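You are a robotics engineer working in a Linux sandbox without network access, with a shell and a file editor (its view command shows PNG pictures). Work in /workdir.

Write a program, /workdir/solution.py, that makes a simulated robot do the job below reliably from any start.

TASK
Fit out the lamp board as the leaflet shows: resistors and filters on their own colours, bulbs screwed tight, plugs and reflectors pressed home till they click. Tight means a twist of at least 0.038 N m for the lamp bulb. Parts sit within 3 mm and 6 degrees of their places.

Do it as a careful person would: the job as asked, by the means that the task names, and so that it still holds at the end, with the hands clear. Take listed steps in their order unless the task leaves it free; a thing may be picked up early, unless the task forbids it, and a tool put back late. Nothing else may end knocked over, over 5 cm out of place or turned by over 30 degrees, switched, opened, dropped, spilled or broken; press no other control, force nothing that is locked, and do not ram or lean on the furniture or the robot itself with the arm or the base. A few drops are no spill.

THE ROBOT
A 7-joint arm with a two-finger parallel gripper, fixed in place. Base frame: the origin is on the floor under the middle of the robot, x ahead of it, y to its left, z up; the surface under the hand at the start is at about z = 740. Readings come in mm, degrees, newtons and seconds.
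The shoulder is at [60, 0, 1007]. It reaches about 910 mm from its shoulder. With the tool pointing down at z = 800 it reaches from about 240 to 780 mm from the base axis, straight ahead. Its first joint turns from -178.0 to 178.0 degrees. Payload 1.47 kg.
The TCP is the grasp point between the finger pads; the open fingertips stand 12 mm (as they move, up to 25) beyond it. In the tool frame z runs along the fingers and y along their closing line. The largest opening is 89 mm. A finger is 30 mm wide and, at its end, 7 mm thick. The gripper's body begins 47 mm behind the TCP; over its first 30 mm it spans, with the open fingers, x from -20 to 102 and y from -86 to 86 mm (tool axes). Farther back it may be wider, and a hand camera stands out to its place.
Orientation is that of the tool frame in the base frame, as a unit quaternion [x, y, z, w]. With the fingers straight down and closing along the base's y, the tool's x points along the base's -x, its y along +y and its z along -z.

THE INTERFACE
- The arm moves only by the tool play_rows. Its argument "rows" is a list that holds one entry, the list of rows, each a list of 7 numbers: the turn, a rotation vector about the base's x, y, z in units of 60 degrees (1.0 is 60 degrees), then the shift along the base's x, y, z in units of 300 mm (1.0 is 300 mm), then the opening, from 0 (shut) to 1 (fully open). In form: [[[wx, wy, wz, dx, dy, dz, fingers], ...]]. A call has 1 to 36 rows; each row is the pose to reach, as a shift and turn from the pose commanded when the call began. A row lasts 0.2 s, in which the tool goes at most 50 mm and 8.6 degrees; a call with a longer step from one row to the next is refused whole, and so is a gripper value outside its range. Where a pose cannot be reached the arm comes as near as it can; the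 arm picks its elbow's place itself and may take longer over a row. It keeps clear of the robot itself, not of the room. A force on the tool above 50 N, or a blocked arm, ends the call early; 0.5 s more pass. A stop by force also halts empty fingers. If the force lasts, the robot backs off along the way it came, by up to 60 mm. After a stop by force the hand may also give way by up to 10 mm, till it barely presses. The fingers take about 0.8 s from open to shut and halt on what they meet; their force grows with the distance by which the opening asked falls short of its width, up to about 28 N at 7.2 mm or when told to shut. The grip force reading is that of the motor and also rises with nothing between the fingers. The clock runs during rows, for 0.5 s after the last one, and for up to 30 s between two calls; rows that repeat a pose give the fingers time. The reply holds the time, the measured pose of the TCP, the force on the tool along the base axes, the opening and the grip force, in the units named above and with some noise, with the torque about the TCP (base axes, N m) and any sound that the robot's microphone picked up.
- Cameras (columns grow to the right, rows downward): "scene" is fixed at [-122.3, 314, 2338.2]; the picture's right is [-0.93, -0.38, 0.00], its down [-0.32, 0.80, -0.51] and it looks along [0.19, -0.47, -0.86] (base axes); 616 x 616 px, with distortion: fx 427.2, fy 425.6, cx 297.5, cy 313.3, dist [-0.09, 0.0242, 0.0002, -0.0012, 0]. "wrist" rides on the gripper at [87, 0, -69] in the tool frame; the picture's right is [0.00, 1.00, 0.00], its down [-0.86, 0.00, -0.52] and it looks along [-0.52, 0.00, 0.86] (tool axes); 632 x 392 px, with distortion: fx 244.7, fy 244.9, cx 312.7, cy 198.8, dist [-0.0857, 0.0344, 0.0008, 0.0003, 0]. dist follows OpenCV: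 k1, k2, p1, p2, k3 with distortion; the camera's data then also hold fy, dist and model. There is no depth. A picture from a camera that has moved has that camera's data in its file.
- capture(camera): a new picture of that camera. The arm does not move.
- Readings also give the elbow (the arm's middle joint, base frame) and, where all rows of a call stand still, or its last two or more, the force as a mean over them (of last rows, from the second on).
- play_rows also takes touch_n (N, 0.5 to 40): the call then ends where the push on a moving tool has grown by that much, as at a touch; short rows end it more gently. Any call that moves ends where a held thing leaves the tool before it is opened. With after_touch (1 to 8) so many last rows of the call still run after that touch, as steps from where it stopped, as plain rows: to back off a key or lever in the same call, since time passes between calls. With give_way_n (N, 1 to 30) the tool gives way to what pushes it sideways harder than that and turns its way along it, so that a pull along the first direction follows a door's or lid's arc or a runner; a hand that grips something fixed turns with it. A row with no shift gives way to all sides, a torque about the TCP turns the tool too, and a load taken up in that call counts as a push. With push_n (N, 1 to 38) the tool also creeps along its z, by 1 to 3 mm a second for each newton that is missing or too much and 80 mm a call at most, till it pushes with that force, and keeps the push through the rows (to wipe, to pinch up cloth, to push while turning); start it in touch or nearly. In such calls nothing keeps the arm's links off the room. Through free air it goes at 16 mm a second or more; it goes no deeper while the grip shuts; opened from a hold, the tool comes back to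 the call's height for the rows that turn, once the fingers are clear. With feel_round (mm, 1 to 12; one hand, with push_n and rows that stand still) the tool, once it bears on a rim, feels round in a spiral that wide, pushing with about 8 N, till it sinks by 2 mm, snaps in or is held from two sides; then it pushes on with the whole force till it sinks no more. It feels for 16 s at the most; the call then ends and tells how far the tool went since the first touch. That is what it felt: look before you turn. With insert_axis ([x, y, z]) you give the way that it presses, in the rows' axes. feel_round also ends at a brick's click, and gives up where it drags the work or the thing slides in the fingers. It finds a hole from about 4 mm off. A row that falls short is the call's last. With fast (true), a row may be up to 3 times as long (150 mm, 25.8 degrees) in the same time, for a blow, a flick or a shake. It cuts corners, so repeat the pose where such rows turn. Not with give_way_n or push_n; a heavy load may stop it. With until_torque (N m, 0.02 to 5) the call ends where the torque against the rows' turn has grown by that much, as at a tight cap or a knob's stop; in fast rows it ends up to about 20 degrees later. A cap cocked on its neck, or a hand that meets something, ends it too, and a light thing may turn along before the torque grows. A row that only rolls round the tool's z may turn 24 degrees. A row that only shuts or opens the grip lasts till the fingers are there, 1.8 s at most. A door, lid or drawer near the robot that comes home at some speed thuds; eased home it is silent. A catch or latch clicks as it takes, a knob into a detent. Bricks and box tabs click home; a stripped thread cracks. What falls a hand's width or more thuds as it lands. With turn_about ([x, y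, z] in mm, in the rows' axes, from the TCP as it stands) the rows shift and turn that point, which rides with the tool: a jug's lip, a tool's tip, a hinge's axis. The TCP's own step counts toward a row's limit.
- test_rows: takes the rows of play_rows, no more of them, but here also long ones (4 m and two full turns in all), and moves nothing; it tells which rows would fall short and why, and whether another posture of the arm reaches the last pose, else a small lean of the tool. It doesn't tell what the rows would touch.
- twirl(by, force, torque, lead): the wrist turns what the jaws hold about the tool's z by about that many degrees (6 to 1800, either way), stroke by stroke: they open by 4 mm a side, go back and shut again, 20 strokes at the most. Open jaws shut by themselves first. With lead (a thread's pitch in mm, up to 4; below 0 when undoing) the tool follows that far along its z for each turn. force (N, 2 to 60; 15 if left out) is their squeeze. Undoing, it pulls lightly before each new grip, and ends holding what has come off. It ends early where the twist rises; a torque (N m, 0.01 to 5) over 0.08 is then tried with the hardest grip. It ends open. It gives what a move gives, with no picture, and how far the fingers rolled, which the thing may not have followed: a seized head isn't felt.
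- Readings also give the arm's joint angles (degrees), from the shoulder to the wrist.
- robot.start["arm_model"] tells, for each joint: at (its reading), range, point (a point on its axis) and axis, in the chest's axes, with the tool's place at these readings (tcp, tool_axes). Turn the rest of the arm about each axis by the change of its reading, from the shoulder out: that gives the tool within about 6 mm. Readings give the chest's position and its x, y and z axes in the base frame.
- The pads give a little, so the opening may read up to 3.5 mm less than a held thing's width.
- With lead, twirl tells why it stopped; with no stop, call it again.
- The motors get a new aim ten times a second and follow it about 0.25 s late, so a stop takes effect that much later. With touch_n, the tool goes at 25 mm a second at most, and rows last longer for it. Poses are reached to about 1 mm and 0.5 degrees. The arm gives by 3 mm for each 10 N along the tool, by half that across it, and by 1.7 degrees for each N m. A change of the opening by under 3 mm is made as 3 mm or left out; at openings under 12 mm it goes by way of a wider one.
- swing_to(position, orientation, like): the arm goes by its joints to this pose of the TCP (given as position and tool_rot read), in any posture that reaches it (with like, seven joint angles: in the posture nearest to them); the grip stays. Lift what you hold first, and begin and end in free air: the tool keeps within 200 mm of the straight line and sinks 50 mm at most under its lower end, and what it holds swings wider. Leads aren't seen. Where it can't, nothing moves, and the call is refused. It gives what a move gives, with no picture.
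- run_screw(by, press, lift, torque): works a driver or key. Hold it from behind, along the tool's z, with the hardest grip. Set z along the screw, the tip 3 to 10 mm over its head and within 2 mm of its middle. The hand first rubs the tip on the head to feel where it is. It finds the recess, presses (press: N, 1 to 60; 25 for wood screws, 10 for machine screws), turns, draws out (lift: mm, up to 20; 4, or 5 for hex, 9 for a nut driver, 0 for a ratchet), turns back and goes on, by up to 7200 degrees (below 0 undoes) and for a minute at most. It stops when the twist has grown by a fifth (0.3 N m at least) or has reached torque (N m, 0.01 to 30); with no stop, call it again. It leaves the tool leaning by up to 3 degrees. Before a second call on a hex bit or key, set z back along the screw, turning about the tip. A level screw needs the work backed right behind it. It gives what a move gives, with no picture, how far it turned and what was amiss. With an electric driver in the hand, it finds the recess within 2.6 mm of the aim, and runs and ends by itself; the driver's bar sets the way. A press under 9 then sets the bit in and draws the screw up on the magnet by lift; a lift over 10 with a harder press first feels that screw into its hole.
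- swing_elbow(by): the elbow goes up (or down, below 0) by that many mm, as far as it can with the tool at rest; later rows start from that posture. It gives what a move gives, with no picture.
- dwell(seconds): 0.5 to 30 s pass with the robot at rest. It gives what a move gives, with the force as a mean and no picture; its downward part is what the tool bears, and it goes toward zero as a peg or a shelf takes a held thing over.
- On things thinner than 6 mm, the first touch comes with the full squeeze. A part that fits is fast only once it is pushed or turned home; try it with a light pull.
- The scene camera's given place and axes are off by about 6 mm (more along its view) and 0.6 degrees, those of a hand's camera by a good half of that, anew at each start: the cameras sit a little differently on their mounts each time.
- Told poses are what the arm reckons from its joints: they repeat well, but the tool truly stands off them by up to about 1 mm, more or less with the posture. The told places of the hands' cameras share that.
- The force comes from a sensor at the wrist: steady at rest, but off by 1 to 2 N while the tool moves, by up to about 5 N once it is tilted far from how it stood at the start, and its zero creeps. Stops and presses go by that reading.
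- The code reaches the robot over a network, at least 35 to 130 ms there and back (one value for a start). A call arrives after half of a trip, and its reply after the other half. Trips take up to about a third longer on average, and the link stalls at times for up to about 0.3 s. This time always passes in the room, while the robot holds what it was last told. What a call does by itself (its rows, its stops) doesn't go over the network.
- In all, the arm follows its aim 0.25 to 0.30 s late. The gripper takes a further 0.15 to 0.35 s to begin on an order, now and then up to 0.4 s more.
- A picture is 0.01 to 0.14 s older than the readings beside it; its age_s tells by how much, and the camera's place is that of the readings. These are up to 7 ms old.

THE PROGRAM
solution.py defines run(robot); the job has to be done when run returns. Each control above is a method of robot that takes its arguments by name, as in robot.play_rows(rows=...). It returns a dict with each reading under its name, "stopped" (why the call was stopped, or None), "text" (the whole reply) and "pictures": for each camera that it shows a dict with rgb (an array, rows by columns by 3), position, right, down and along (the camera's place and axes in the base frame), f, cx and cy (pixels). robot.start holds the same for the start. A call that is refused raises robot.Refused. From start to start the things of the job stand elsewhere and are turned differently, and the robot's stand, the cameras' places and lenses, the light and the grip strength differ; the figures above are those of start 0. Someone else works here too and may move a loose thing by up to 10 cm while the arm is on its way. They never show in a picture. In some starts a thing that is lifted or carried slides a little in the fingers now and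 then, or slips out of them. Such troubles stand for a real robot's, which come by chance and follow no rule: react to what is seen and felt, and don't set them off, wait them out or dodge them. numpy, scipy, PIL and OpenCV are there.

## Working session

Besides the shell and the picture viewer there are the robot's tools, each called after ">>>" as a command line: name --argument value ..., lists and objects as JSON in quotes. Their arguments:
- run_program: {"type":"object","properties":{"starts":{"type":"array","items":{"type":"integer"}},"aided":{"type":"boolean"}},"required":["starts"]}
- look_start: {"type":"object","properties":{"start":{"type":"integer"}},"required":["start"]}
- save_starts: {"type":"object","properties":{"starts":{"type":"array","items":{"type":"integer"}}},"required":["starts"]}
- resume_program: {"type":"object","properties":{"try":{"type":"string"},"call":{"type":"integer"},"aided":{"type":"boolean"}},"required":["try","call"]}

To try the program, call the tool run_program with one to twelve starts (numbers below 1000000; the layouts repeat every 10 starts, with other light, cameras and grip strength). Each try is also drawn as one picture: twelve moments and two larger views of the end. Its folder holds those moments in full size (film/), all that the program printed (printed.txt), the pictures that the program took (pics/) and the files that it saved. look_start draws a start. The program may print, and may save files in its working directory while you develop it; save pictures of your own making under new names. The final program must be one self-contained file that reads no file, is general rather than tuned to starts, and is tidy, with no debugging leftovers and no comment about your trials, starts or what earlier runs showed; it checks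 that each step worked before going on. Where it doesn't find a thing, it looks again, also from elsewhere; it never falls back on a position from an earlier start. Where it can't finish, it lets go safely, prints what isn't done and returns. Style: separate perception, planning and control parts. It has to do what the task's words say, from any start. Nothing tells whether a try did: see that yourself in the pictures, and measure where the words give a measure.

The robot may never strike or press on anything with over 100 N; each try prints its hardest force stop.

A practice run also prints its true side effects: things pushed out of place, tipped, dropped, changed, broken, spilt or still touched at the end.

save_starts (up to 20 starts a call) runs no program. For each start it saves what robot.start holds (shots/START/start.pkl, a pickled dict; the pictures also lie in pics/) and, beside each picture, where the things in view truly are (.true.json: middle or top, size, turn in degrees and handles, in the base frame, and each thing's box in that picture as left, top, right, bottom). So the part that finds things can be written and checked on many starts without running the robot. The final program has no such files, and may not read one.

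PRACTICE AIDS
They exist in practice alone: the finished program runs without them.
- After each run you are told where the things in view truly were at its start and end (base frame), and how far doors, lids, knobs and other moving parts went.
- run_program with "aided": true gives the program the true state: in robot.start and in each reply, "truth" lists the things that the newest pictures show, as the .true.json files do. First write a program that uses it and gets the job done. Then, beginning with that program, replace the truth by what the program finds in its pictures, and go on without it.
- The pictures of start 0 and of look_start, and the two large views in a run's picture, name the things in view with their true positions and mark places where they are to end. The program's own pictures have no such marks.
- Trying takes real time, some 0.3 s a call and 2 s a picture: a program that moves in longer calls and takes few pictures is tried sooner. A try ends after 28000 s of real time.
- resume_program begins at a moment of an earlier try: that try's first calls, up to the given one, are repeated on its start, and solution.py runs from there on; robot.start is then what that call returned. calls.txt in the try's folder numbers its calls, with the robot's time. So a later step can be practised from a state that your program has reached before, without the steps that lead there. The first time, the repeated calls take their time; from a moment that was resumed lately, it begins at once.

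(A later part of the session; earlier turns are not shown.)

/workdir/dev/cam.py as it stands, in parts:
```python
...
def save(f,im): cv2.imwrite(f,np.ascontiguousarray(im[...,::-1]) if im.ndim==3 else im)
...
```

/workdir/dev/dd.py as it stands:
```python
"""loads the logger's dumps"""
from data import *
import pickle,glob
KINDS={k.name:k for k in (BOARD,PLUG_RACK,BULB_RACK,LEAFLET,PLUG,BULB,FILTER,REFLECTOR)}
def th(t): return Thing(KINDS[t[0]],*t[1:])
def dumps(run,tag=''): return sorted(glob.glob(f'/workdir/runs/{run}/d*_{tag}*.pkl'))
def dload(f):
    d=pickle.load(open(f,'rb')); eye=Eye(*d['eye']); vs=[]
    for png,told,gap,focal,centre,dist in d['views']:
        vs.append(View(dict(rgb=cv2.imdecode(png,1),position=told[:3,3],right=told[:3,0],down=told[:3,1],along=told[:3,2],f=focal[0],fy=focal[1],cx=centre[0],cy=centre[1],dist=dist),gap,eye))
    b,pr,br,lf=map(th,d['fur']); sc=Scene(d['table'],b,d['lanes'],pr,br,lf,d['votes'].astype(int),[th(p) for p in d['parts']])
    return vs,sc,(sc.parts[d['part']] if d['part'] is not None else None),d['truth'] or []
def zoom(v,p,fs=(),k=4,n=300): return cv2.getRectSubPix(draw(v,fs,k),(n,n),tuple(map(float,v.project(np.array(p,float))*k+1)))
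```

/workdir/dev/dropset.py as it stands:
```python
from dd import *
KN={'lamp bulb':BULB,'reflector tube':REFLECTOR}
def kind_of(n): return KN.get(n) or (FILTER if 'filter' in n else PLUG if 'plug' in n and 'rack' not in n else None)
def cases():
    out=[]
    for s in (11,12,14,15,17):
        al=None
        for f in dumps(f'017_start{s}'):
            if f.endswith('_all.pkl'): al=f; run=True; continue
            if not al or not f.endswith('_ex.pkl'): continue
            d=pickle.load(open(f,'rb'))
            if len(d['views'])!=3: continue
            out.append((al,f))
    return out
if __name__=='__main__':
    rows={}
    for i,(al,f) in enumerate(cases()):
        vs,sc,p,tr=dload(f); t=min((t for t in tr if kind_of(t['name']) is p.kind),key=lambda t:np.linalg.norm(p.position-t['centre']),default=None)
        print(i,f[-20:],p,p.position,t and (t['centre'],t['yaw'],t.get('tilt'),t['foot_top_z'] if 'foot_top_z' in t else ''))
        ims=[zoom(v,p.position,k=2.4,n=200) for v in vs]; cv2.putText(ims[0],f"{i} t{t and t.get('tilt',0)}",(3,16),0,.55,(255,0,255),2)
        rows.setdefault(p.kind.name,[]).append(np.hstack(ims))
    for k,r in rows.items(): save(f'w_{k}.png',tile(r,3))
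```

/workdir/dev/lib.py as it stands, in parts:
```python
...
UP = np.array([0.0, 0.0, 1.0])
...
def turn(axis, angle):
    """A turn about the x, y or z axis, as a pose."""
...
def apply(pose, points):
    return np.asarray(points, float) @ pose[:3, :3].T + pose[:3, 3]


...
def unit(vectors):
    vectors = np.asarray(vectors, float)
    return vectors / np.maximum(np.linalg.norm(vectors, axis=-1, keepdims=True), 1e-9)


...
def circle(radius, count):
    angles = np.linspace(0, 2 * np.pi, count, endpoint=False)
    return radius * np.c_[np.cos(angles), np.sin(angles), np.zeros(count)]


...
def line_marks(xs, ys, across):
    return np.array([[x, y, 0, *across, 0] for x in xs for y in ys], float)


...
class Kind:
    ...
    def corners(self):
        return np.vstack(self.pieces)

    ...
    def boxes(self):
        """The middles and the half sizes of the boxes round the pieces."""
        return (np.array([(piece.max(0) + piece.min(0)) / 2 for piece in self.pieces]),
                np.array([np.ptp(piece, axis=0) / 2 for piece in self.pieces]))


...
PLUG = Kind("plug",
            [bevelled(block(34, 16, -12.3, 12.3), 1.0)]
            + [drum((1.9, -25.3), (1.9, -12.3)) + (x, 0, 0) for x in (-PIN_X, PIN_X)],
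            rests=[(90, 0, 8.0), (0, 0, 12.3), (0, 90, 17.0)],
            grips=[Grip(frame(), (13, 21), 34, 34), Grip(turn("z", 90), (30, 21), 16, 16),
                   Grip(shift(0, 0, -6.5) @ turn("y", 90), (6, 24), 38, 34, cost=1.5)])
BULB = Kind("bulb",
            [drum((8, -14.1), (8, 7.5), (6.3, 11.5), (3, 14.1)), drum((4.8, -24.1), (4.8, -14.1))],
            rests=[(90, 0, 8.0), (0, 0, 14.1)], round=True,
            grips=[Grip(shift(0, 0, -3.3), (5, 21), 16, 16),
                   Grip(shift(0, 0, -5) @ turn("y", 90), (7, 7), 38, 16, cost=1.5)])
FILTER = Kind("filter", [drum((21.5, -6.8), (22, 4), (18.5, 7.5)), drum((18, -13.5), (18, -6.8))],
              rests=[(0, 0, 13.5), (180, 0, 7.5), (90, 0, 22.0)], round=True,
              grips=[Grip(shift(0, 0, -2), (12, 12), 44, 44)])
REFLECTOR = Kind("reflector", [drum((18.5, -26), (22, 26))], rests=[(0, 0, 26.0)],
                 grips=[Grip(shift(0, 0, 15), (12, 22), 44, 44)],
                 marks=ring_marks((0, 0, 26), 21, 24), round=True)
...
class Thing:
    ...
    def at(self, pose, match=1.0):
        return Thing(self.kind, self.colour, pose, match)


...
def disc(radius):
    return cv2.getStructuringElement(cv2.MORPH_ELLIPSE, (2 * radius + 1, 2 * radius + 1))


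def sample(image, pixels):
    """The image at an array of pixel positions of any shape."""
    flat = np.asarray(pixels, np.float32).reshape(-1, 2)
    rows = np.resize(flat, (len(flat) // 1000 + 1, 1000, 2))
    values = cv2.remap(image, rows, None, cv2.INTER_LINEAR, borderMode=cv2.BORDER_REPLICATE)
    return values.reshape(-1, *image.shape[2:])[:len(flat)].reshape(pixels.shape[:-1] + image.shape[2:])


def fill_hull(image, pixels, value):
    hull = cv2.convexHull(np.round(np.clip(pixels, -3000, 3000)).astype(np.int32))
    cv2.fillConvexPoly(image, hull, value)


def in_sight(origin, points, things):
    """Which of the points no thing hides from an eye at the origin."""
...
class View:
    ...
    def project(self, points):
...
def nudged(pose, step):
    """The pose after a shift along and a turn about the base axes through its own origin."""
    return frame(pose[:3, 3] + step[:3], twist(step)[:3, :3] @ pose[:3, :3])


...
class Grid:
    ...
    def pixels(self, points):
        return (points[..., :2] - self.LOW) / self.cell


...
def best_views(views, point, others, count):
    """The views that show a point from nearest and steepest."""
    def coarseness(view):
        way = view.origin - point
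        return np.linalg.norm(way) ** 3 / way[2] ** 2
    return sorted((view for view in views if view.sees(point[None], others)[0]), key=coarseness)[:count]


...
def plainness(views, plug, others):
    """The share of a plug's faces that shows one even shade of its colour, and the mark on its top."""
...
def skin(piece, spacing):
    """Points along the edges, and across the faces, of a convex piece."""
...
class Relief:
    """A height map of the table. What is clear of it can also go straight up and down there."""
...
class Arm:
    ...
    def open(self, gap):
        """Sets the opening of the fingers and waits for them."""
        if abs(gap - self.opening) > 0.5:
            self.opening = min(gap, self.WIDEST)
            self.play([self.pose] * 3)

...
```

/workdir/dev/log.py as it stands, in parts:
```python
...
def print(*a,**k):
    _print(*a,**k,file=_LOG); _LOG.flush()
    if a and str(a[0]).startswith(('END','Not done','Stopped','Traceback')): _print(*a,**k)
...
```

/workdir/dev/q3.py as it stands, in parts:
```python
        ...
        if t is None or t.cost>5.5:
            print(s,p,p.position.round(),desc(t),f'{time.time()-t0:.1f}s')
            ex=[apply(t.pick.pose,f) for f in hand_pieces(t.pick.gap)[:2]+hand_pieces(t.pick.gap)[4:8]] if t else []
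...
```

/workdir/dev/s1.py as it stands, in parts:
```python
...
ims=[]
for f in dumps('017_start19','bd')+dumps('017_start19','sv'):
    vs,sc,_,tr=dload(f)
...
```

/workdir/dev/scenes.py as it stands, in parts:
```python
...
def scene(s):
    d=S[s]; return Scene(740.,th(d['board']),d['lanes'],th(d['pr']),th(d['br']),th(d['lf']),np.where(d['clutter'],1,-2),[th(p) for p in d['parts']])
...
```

View /workdir/dev/w_reflector.png

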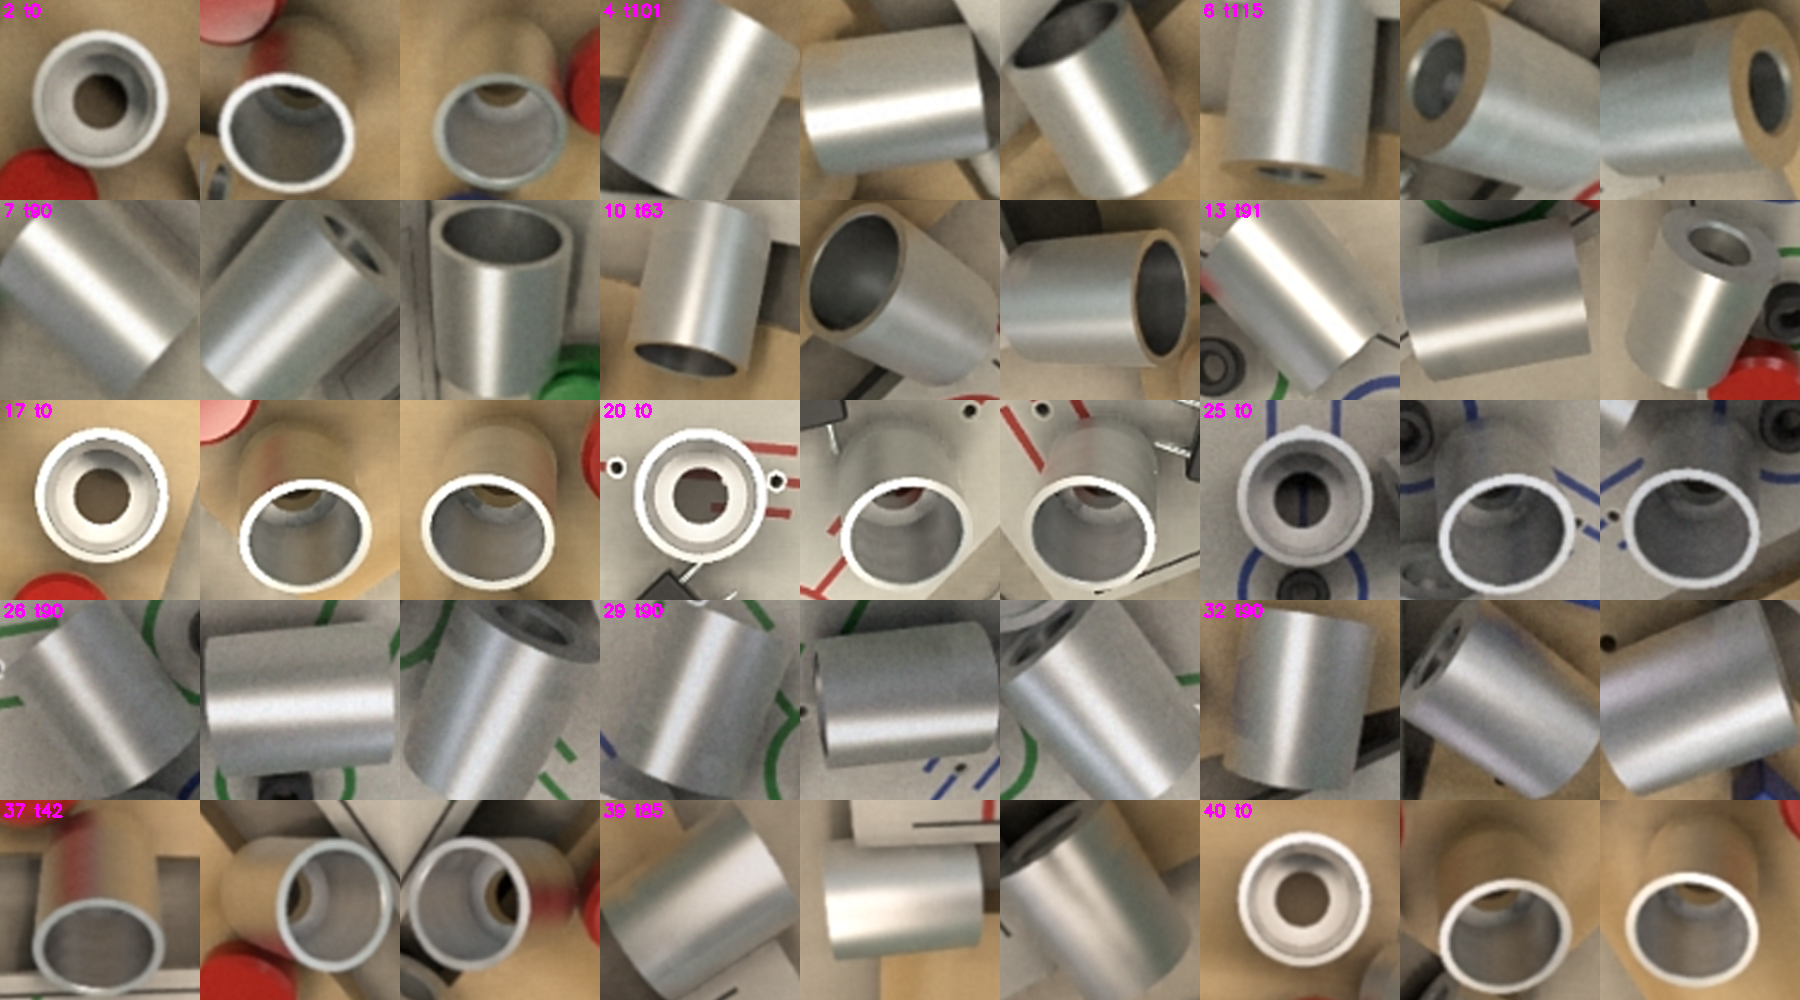

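View /workdir/dev/w_filter.png

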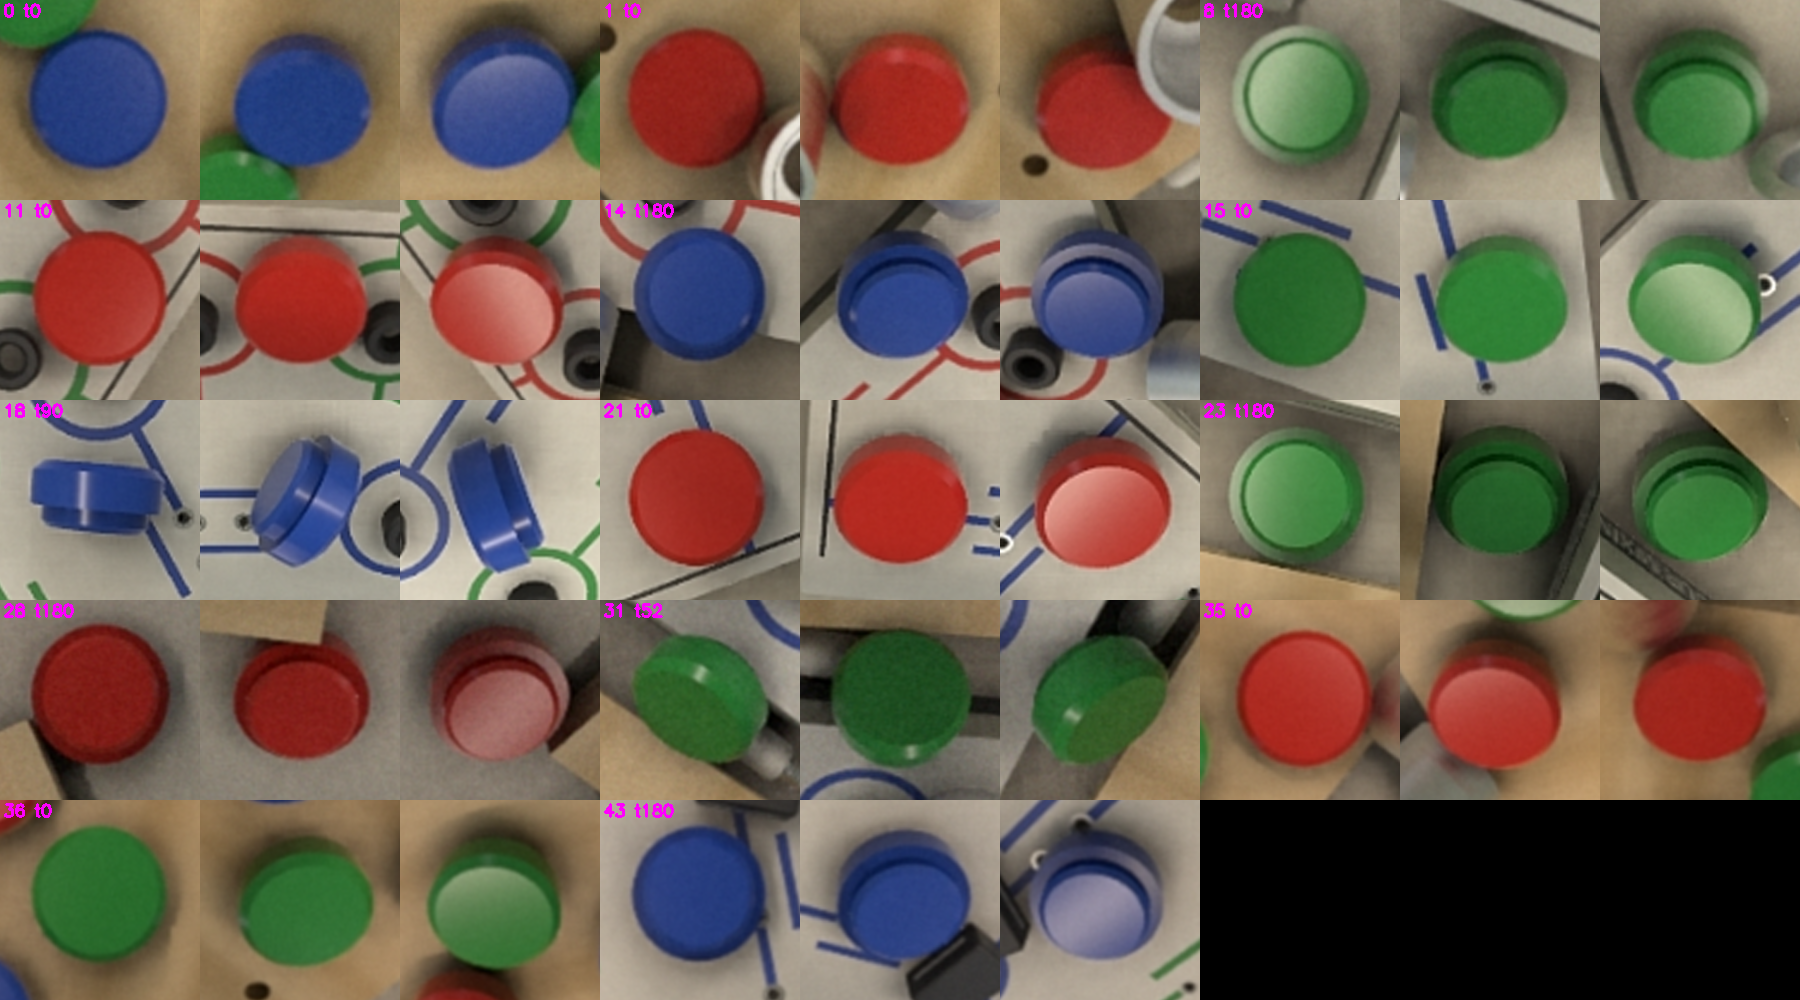

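View /workdir/dev/w_bulb.png

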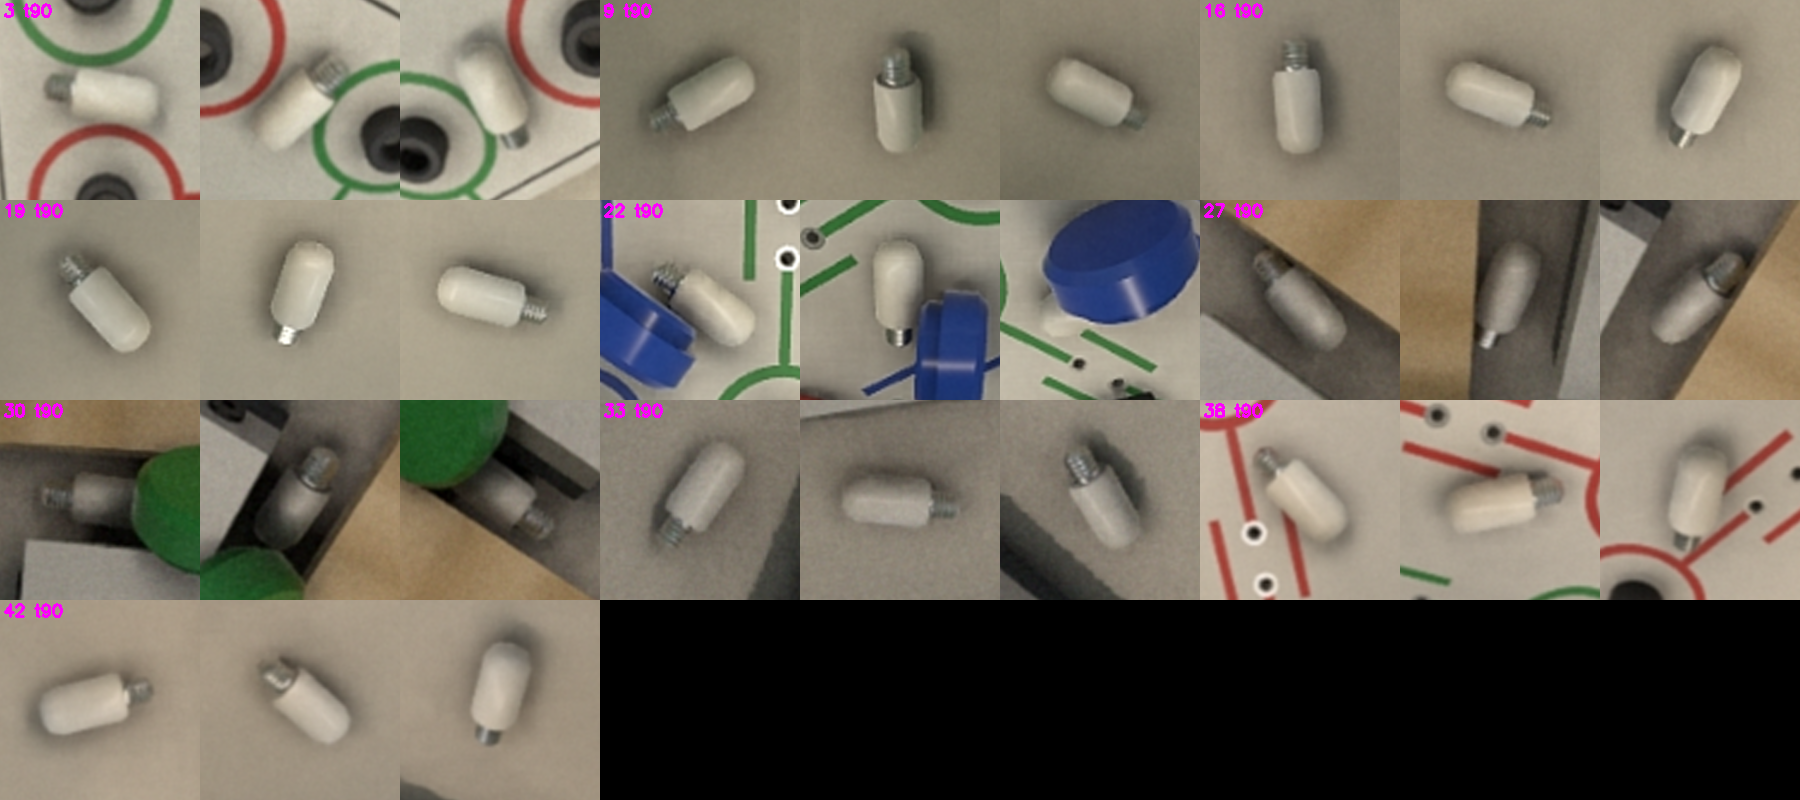

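```bash
cd /workdir/dev
cat > f0.py <<'E'
from dropset import *
def edge_field(colours,floor=0.03,hp=2.5):
    shades = np.log(colours + 0.08)
    shades = cv2.GaussianBlur(shades, (0, 0), 0.6) - cv2.GaussianBlur(shades, (0, 0), hp)*0.8
    dx, dy = (cv2.Sobel(shades, -1, *way, scale=1 / 8) for way in ((1, 0), (0, 1)))
    field = cv2.GaussianBlur(np.dstack([(dx * dx - dy * dy).sum(2), 2 * (dx * dy).sum(2)]), (0, 0), 0.8)
    return field / (cv2.dilate(np.linalg.norm(field, axis=2), disc(2)) + floor ** 2)[..., None]
if __name__=='__main__':
    cs=cases(); ims=[]
    for i in (3,26,38,37,13,30,-1):
        if i>=0: vs,sc,p,tr=dload(cs[i][1]); v=vs[0]; pos=p.position
        else: v=dload(dumps('017_start19','sv')[0])[0][0]; pos=np.array([539,-143,754.])
        c=tuple(map(float,v.project(pos)))
        col=[cv2.getRectSubPix(v.rgb,(110,110),c)]
        for fl in (0.02,):
            f=edge_field(v.colours,fl); m=np.linalg.norm(f,axis=2); h=(np.degrees(np.arctan2(f[...,1],f[...,0]))%360/2)
            col.append(cv2.getRectSubPix(cv2.cvtColor(np.dstack([h,np.full_like(h,200),np.clip(m*255,0,255)]).astype(np.uint8),cv2.COLOR_HSV2RGB),(110,110),c))
        ims.append(cv2.resize(np.vstack(col),None,fx=2,fy=2,interpolation=cv2.INTER_CUBIC))
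    save('a.png',np.hstack(ims))
E
OMP_NUM_THREADS=1 python f0.py
```

```text
(no output)
```

View /workdir/dev/a.png

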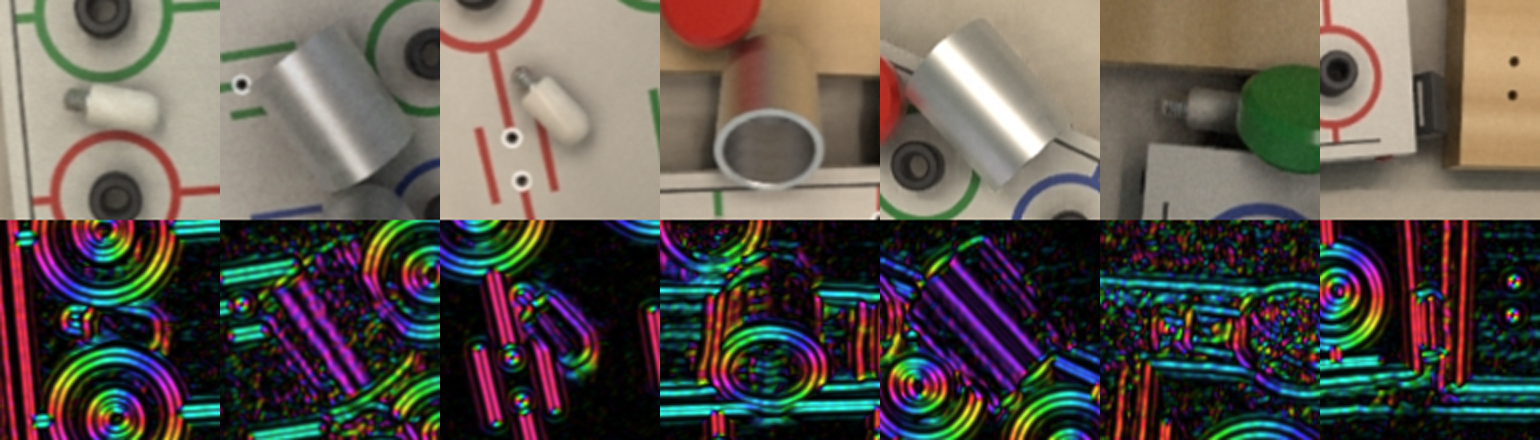

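```bash
cd /workdir/dev; cat > f0.py <<'E'
from dropset import *
def edge_field(colours,k=3,s=0.6,r=2):
    shades = cv2.GaussianBlur(np.sqrt(colours), (0, 0), s)
    dx, dy = (cv2.Sobel(shades, -1, *way, scale=1 / 8) for way in ((1, 0), (0, 1)))
    field = cv2.GaussianBlur(np.dstack([(dx * dx - dy * dy).sum(2), 2 * (dx * dy).sum(2)]), (0, 0), 0.8)
    st=np.linalg.norm(field, axis=2)
    return field / (cv2.dilate(st, disc(r)) + k*k*np.median(st))[..., None]
if __name__=='__main__':
    cs=cases(); ims=[]
    for i in (3,26,38,37,13,30,-1):
        if i>=0: vs,sc,p,tr=dload(cs[i][1]); v=vs[0]; pos=p.position
        else: v=dload(dumps('017_start19','sv')[0])[0][0]; pos=np.array([539,-143,754.])
        c=tuple(map(float,v.project(pos)))
        col=[cv2.getRectSubPix(v.rgb,(110,110),c)]
        for a in ((3,.6,1),(2,.6,2)):
            f=edge_field(v.colours,*a); m=np.linalg.norm(f,axis=2); h=(np.degrees(np.arctan2(f[...,1],f[...,0]))%360/2)
            col.append(cv2.getRectSubPix(cv2.cvtColor(np.dstack([h,np.full_like(h,200),np.clip(m*255,0,255)]).astype(np.uint8),cv2.COLOR_HSV2RGB),(110,110),c))
        ims.append(cv2.resize(np.vstack(col),None,fx=2,fy=2,interpolation=cv2.INTER_CUBIC))
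    save('a.png',np.hstack(ims))
E
OMP_NUM_THREADS=1 python f0.py
```

```text
(no output)
```

View /workdir/dev/a.png

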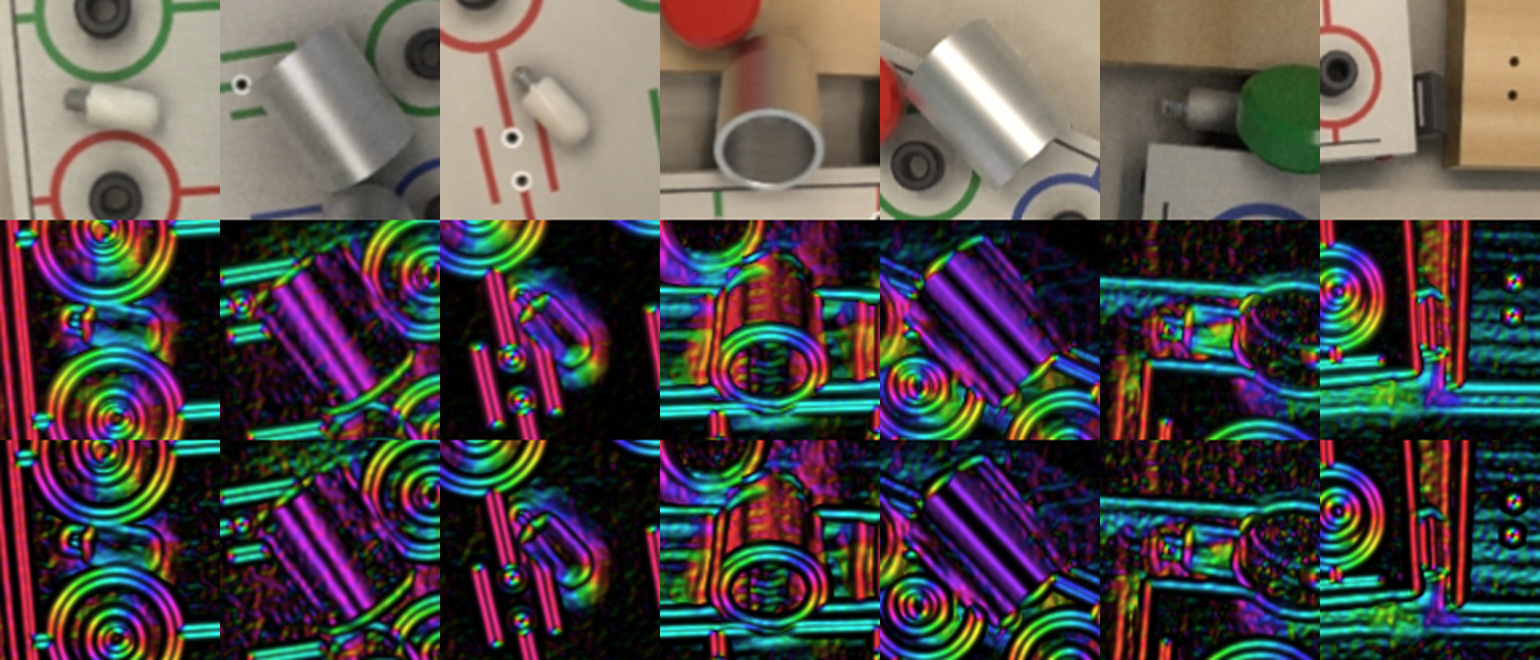

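```bash
cd /workdir/dev; cat > f1.py <<'E'
from dropset import *
from f0 import edge_field
def grain(v):
    if 'grain' not in v.images: v.images['grain']=np.dstack([edge_field(v.colours,2.5,.6,2)*v.open[...,None],v.open])
    return v.images['grain']
def strokes(points,tangents,normals,low=-0.12,high=1.1):
    return np.hstack(np.broadcast_arrays(points,unit(tangents),unit(normals),np.array([low,high,0.])))[:,:11]
def hoop(radius,height,count,faces):
    out=circle(1,count)
    return np.vstack([strokes(radius*out+height*UP,np.cross(UP,out),out*a+UP*b,0.1 if a==0 else -0.12) for a,b in faces])
def staves(r0,z0,r1,z1,along,count=14,high=1.1):
    out=circle(1,count)
    return np.vstack([strokes((r0+(r1-r0)*s)*out+(z0+(z1-z0)*s)*UP,(r1-r0)*out+(z1-z0)*UP,(z1-z0)*out-(r1-r0)*UP,-0.25,high) for s in (np.arange(along)+.5)/along])
def panel(half,axis,side,inset=0.4):
    rows=[]
    for a,b in itertools.permutations([k for k in range(3) if k!=axis]):
        for s in (-1,1):
            n=int(half[a]/3.5)+1; p=np.zeros((n,3)); p[:,axis]=side*half[axis]; p[:,b]=s*half[b]; p[:,a]=((np.arange(n)+.5)/n*2-1)*half[a]
            rows.append(strokes(p,np.eye(3)[a],side*np.eye(3)[axis],0.15))
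    return np.vstack(rows)
LINES={REFLECTOR:np.vstack([staves(22,-20,22,26,4,18),hoop(22,26,22,[(1,0),(0,1)]),hoop(19.3,26,22,[(0,1)]),hoop(20.5,-26,22,[(1,0),(0,-1)]),hoop(11,-26,12,[(0,-1)])]),
 BULB:np.vstack([staves(8,-14,8,7.5,4,12),staves(8,7.5,6.3,11.5,1,12,.35),staves(6.3,11.5,3,14.1,1,12,.35),staves(3,14.1,0.5,14.4,1,12,.35),hoop(8,-14.1,14,[(1,0)]),staves(4.8,-24,4.8,-14,2,12,.35),hoop(4.3,-24,8,[(1,0)])]),
 FILTER:np.vstack([staves(22,-6.8,22,4,1,20),hoop(22,4,24,[(1,0)]),hoop(18.5,7.5,24,[(0,1)]),hoop(21.7,-6.8,24,[(1,0),(0,-1)]),hoop(18,-13.5,24,[(1,0),(0,-1)])]),
 PLUG:np.vstack([panel((16.7,7.7,12),a,s) for a in range(3) for s in (-1,1)]+[panel((13,1.3,12.3),2,1)])}
def agreement(views,kind,poses,others=(),lines=None):
    L=(LINES[kind] if lines is None else lines).astype(np.float32); poses=poses.astype(np.float32)
    P,T,N=(L[:,k:k+3]@poses[:,:3,:3].transpose(0,2,1) for k in (0,3,6)); P=P+poses[:,None,:3,3]
    total,count=np.zeros(len(poses)),np.zeros(len(poses))
    for v in views:
        facing=np.einsum('nki,ni->nk',N,unit(v.origin-poses[:,:3,3]))
        n,k=np.nonzero((facing>L[:,9])&(facing<L[:,10]))
        p=P[n,k]; px=v.project(p); d=v.project(p+T[n,k])-px; d=d[:,0]+1j*d[:,1]
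        g=sample(grain(v),px); w=np.abs(d)*np.linalg.norm(v.origin-p[0])/v.focal[0]*g[:,2]
        if others: w=w*in_sight(v.origin,p,others)
        a=-np.real((g[:,0]+1j*g[:,1])*np.conj(d/np.abs(d))**2)
        total+=np.bincount(n,w*a,len(poses)); count+=np.bincount(n,w,len(poses))
    return total/(count+len(L)*0.15)
def axis_turns(step,tilts):
    return [turn('z',y)@turn('x',t) for t in tilts for y in np.linspace(0,360,max(1,int(360/step*np.sin(np.radians(t)))),endpoint=False)]
def turns_of(kind,step=20):
    if kind.round: return np.array(axis_turns(step,np.arange(0,181,22.5)))
    return np.array([turn('z',y)@turn('x',t) for t in np.arange(0,181,22.5) for y in range(0,180 if t%180==0 else 360,step)]+[turn('z',y)@turn('y',t) for t in (45,90,135) for y in range(0,360,step)])
def ground_map(scene,others):
    h=np.full(Relief.GRID.shape,scene.table,np.float32)
    for piece in sorted((apply(t.pose,p) for t in others for p in t.kind.pieces),key=lambda c:c[:,2].max()): fill_hull(h,Relief.GRID.pixels(piece),float(piece[:,2].max()))
    return cv2.erode(h,disc(3))
SK={k:np.vstack([skin(p,7.) for p in k.pieces]) for k in LINES}
def dropped(kind,turns,spots,ground):
    out=[]
    for R in turns:
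        pts=apply(R,SK[kind]); z=(sample(ground,Relief.GRID.pixels(spots[:,None]+pts))-pts[:,2]).max(1)
        p=np.tile(R,(len(spots),1,1)); p[:,:2,3]=spots[:,:2]; p[:,2,3]=z; out.append(p)
    return np.vstack(out)
SC=np.random.default_rng(0).normal(size=(160,6))
def climb(views,thing,others):
    pose=thing.pose; size=np.linalg.norm(thing.kind.boxes[1][0])
    for s in (2.5,2,1.5,1.2,.9,.6,.4):
        steps=np.random.default_rng(int(s*10)).normal(size=(120,6))*s*np.r_[1,1,1,[60/size]*3]
        poses=np.tile(pose,(len(steps),1,1)); poses[:,:3,3]+=steps[:,:3]; poses[:,:3,:3]=Rotation.from_rotvec(steps[:,3:],degrees=True).as_matrix()@pose[:3,:3]
        sc=agreement(views,thing.kind,poses); pose=nudged(pose,steps[np.argsort(-sc)[:6]].mean(0))
    return thing.at(pose,float(agreement(views,thing.kind,pose[None],others)[0]))
def local(views,kind,colour,spot,scene,others,r=16):
    st=6 if kind in (REFLECTOR,FILTER) else 4
    g=np.arange(-r,r+1,st); spots=spot+line_marks(g,g,(1,0))[:,:3]
    poses=dropped(kind,turns_of(kind),spots,ground_map(scene,others))
    sc=np.concatenate([agreement(views,kind,c) for c in np.array_split(poses,len(poses)//1000+1)])
    fits=[]
    for _ in range(6):
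        k=sc.argmax(); fits.append(climb(views,Thing(kind,colour,poses[k]),others))
        sc[(np.linalg.norm(poses[:,:3,3]-poses[k,:3,3],axis=1)<9)&(poses[:,:3,2]@poses[k,:3,2]>.85)]=-1
    return sorted(fits,key=lambda f:-f.match)
cen=lambda p:apply(p.pose,(p.kind.corners.min(0)+p.kind.corners.max(0))/2)
if __name__=='__main__':
    rows=[]; rng=np.random.default_rng(1)
    for i,(al,f) in enumerate(cases()):
        vs,sc,p,tr=dload(f)
        if p.kind.name not in sys.argv[1:]: continue
        t=min((t for t in tr if kind_of(t['name']) is p.kind),key=lambda t:np.linalg.norm(p.position-t['centre']))
        t0=time.time(); fits=local(vs,p.kind,p.colour,p.position+np.r_[rng.uniform(-7,7,2),0],sc,sc.furniture); b=fits[0]
        print(i,p,'err',cen(b)-t['centre'],f"tilt {b.tilt:.0f}/{t.get('tilt')}",[f"{x.match:.2f}/{x.tilt:.0f}/{np.linalg.norm(cen(x)-t['centre']):.0f}" for x in fits[:4]],f'{time.time()-t0:.1f}s')
        rows.append(np.hstack([zoom(v,p.position,[b],k=2.,n=200) for v in vs]))
    save('a.png',tile(rows,3))
E
export OMP_NUM_THREADS=1 OPENBLAS_NUM_THREADS=1; python f1.py reflector
```

```text
2 white reflector err [ 0.68 -1.65  0.02] tilt 2/0 ['0.48/2/2', '0.40/14/6', '0.38/15/6', '0.37/176/2'] 0.4s
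4 white reflector err [-0.06 -1.03 -0.06] tilt 79/101 ['0.41/79/1', '0.41/101/1', '0.36/75/1', '0.29/84/7'] 0.4s
6 white reflector err [ 0.13 -1.65 -0.09] tilt 115/115 ['0.34/115/2', '0.32/67/2', '0.22/66/6', '0.18/89/16'] 0.4s
7 white reflector err [-0.59 -0.23  1.69] tilt 92/90 ['0.35/92/2', '0.35/90/1', '0.31/91/2', '0.23/89/11'] 0.4s
10 white reflector err [ 0.02 -2.44  0.16] tilt 66/63 ['0.40/66/2', '0.35/115/3', '0.35/114/3', '0.30/55/3'] 0.4s
13 white reflector err [0.89 0.07 1.04] tilt 89/91 ['0.36/89/1', '0.33/91/1', '0.24/76/4', '0.22/89/10'] 0.4s
17 white reflector err [ 0.94  0.04 -0.19] tilt 2/0 ['0.50/2/1', '0.39/175/2', '0.39/14/7', '0.37/18/11'] 0.4s
20 white reflector err [ 0.71 -0.19 -0.76] tilt 1/0 ['0.45/1/1', '0.38/176/2', '0.36/13/5', '0.35/17/10'] 0.4s
25 white reflector err [-0.49 -0.45 -1.03] tilt 2/0 ['0.48/2/1', '0.38/175/1', '0.37/18/8', '0.36/19/9'] 0.4s
26 white reflector err [-0.55 -0.35 -0.09] tilt 91/90 ['0.32/91/1', '0.31/91/2', '0.25/92/5', '0.23/104/11'] 0.4s
29 white reflector err [-0.93 -1.05 -0.44] tilt 91/90 ['0.31/91/1', '0.31/92/2', '0.25/88/10', '0.24/91/15'] 0.4s
32 white reflector err [-0.26 -0.45  0.16] tilt 90/90 ['0.41/90/1', '0.41/90/1', '0.33/99/3', '0.29/77/5'] 0.4s
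37 white reflector err [-0.4  -0.39 -0.02] tilt 43/42 ['0.47/43/1', '0.38/27/9', '0.37/43/5', '0.37/138/2'] 0.4s
39 white reflector err [-0.11 -1.96  0.09] tilt 95/85 ['0.41/95/2', '0.41/100/3', '0.39/86/3', '0.37/87/3'] 0.3s
40 white reflector err [ 1.01 -1.11  0.29] tilt 2/0 ['0.55/2/2', '0.45/11/4', '0.42/17/8', '0.40/175/1'] 0.4s
```

View /workdir/dev/a.png

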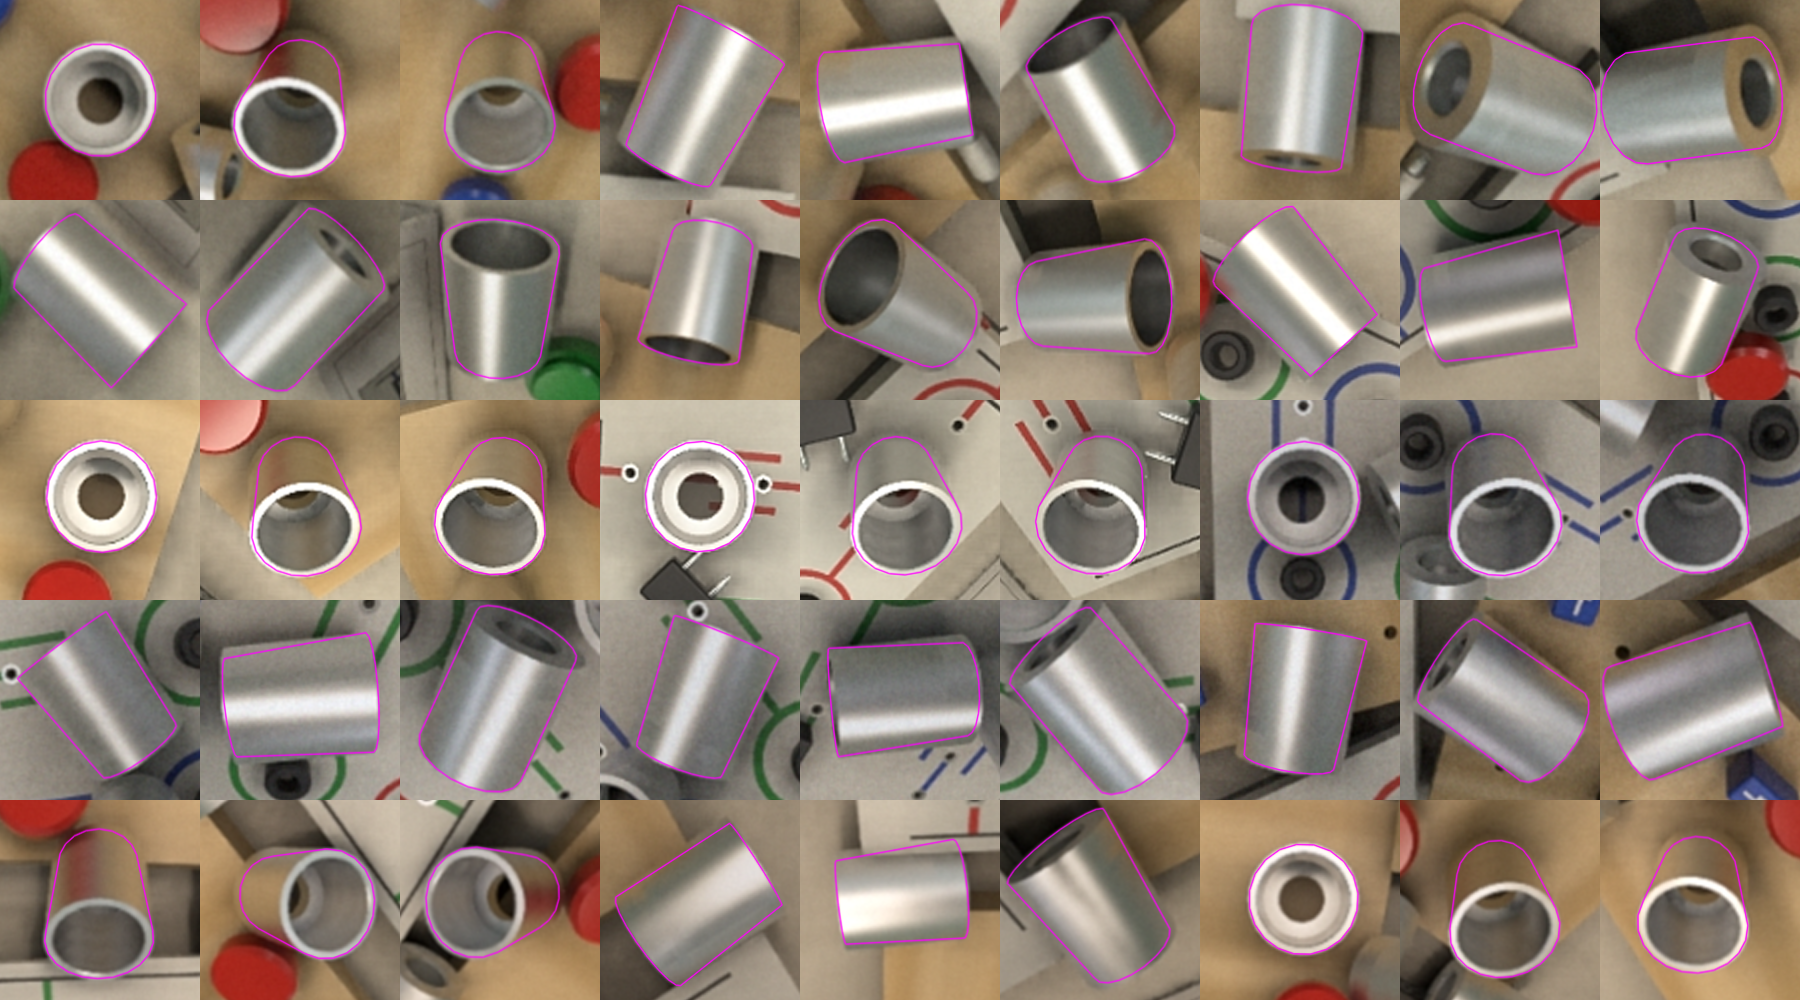

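```bash
cd /workdir/dev; export OMP_NUM_THREADS=1 OPENBLAS_NUM_THREADS=1; python f1.py bulb filter plug; cat > f2.py <<'E'
from f1 import *
p=np.array([539,-143,754.]); rows=[]
for fs in (['d0160_sv'],['d0160_sv','d0169_bd'],['d0027_bd']):
    vs=[]
    for f in fs: v,sc,_,_=dload(f'/workdir/runs/017_start19/{f}.pkl'); vs+=v
    vs=best_views(vs,p,sc.furniture,3); t0=time.time()
    fits=local(vs,PLUG,'black',p+(4,3,0),sc,sc.furniture); b=fits[0]
    print(len(vs),'err',cen(b)-p,f"tilt {b.tilt:.0f}",[f"{x.match:.2f}/{x.tilt:.0f}/{np.linalg.norm(cen(x)-p):.0f}/{plainness(vs,x,sc.furniture):.2f}" for x in fits],f'{time.time()-t0:.1f}s')
    rows+=[zoom(v,p,[b],k=4.,n=200) for v in vs]
save('b.png',tile(rows,8))
E
python f2.py
```

```text
0 blue filter err [-0.67 -0.2   3.18] tilt 176/0 ['0.50/176/3', '0.46/6/1', '0.45/156/4', '0.42/24/3'] 0.4s
1 red filter err [-0.48 -0.74  3.44] tilt 177/0 ['0.43/177/4', '0.41/7/2', '0.35/17/2', '0.35/154/4'] 0.3s
3 white bulb err [-0.72 -1.52 -0.95] tilt 87/90 ['0.37/87/2', '0.30/53/5', '0.30/54/6', '0.29/97/2'] 0.4s
5 black plug err [-0.15  0.84 -1.15] tilt 93/90 ['0.48/93/1', '0.45/87/14', '0.33/93/6', '0.30/90/11'] 0.5s
8 green filter err [-0.01 -0.23 -1.45] tilt 175/180 ['0.48/175/1', '0.45/170/2', '0.44/2/4', '0.38/11/2'] 0.4s
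9 white bulb err [ 0.75 -0.42 -0.37] tilt 88/90 ['0.43/88/1', '0.43/89/1', '0.37/83/9', '0.34/62/8'] 0.4s
11 red filter err [0.25 0.13 2.45] tilt 174/0 ['0.42/174/2', '0.39/2/1', '0.35/152/5', '0.32/146/8'] 0.4s
12 black plug err [ 1.   -0.85  0.38] tilt 96/90 ['0.52/96/1', '0.52/94/2', '0.33/107/17', '0.27/95/10'] 0.4s
14 blue filter err [ 0.33 -1.19 -1.54] tilt 179/180 ['0.50/179/2', '0.47/173/2', '0.44/4/3', '0.37/13/3'] 0.4s
15 green filter err [ 0.36 -0.61  3.21] tilt 174/0 ['0.44/174/3', '0.37/159/4', '0.35/150/6', '0.33/23/4'] 0.4s
16 white bulb err [ 0.55 -0.78 -1.06] tilt 86/90 ['0.43/86/1', '0.43/82/1', '0.39/85/8', '0.34/108/7'] 0.4s
18 blue filter err [ 0.07 -1.27 -0.34] tilt 90/90 ['0.37/90/1', '0.22/75/5', '0.22/23/13', '0.22/6/18'] 0.4s
19 white bulb err [ 1.7   0.42 -0.9 ] tilt 86/90 ['0.44/86/2', '0.43/85/2', '0.41/96/2', '0.41/80/2'] 0.4s
21 red filter err [ 0.69 -0.57  3.27] tilt 176/0 ['0.46/176/3', '0.42/161/3', '0.41/3/2', '0.39/154/5'] 0.4s
22 white bulb err [ 8.66 -5.86 -0.5 ] tilt 86/90 ['0.27/86/10', '0.26/105/4', '0.26/24/18', '0.25/58/4'] 0.4s
23 green filter err [ 1.26 -1.02 -1.75] tilt 178/180 ['0.50/178/2', '0.45/2/5', '0.42/159/5', '0.40/10/3'] 0.4s
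24 black plug err [ 1.22  0.25 -0.4 ] tilt 94/90 ['0.44/94/1', '0.43/86/12', '0.39/82/1', '0.35/100/14'] 0.4s
27 white bulb err [ 0.36 -0.65 -1.28] tilt 89/90 ['0.37/89/1', '0.33/54/7', '0.32/90/1', '0.30/79/9'] 0.3s
28 red filter err [-0.65 -0.9  -2.44] tilt 179/180 ['0.53/179/3', '0.50/173/2', '0.44/3/4', '0.42/6/4'] 0.4s
30 white bulb err [-3.36  0.65 -5.46] tilt 81/90 ['0.25/81/6', '0.24/39/7', '0.23/25/13', '0.21/81/9'] 0.4s
31 green filter err [-0.17 -0.34 -0.52] tilt 52/52 ['0.35/52/1', '0.30/159/1', '0.26/28/2', '0.26/25/1'] 0.4s
33 white bulb err [-0.7   0.02  0.15] tilt 87/90 ['0.40/87/1', '0.34/79/9', '0.32/65/2', '0.30/64/6'] 0.4s
34 black plug err [ 0.3  -0.16 -1.41] tilt 86/90 ['0.48/86/1', '0.43/94/13', '0.29/121/14', '0.25/135/8'] 0.4s
35 red filter err [ 0.92 -1.05  3.65] tilt 177/0 ['0.49/177/4', '0.45/2/1', '0.40/153/6', '0.36/36/3'] 0.3s
36 green filter err [ 0.66 -1.53  2.68] tilt 174/0 ['0.49/174/3', '0.41/3/1', '0.41/158/4', '0.38/15/3'] 0.3s
38 white bulb err [-0.31 -2.38 -1.19] tilt 90/90 ['0.34/90/3', '0.29/56/3', '0.28/75/2', '0.28/94/7'] 0.3s
41 black plug err [-0.51 -1.27  0.29] tilt 87/90 ['0.44/87/1', '0.44/94/12', '0.39/93/6', '0.26/80/13'] 0.4s
42 white bulb err [-0.96 -0.98 -0.88] tilt 88/90 ['0.43/88/2', '0.42/92/2', '0.41/79/1', '0.35/74/9'] 0.3s
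43 blue filter err [ 0.01 -1.31 -0.68] tilt 178/180 ['0.51/178/1', '0.49/173/2', '0.47/171/2', '0.45/3/4'] 0.3s
3 err [ 1.37 -0.57 -0.04] tilt 47 ['0.35/47/1/0.83', '0.30/53/2/0.49', '0.30/110/11/0.62', '0.26/178/7/0.50', '0.25/112/39/0.19', '0.20/169/7/0.66'] 0.5s
3 err [0.22 1.77 0.08] tilt 53 ['0.39/53/2/0.53', '0.36/127/12/0.50', '0.29/70/28/0.52', '0.29/177/8/0.57', '0.27/26/2/0.32', '0.21/162/11/0.52'] 0.5s
2 err [-2.51  3.56  7.04] tilt 155 ['0.39/155/8/0.53', '0.36/127/14/0.65', '0.33/24/3/0.37', '0.30/136/13/0.51', '0.29/45/4/0.44', '0.26/44/17/0.18'] 0.3s
```

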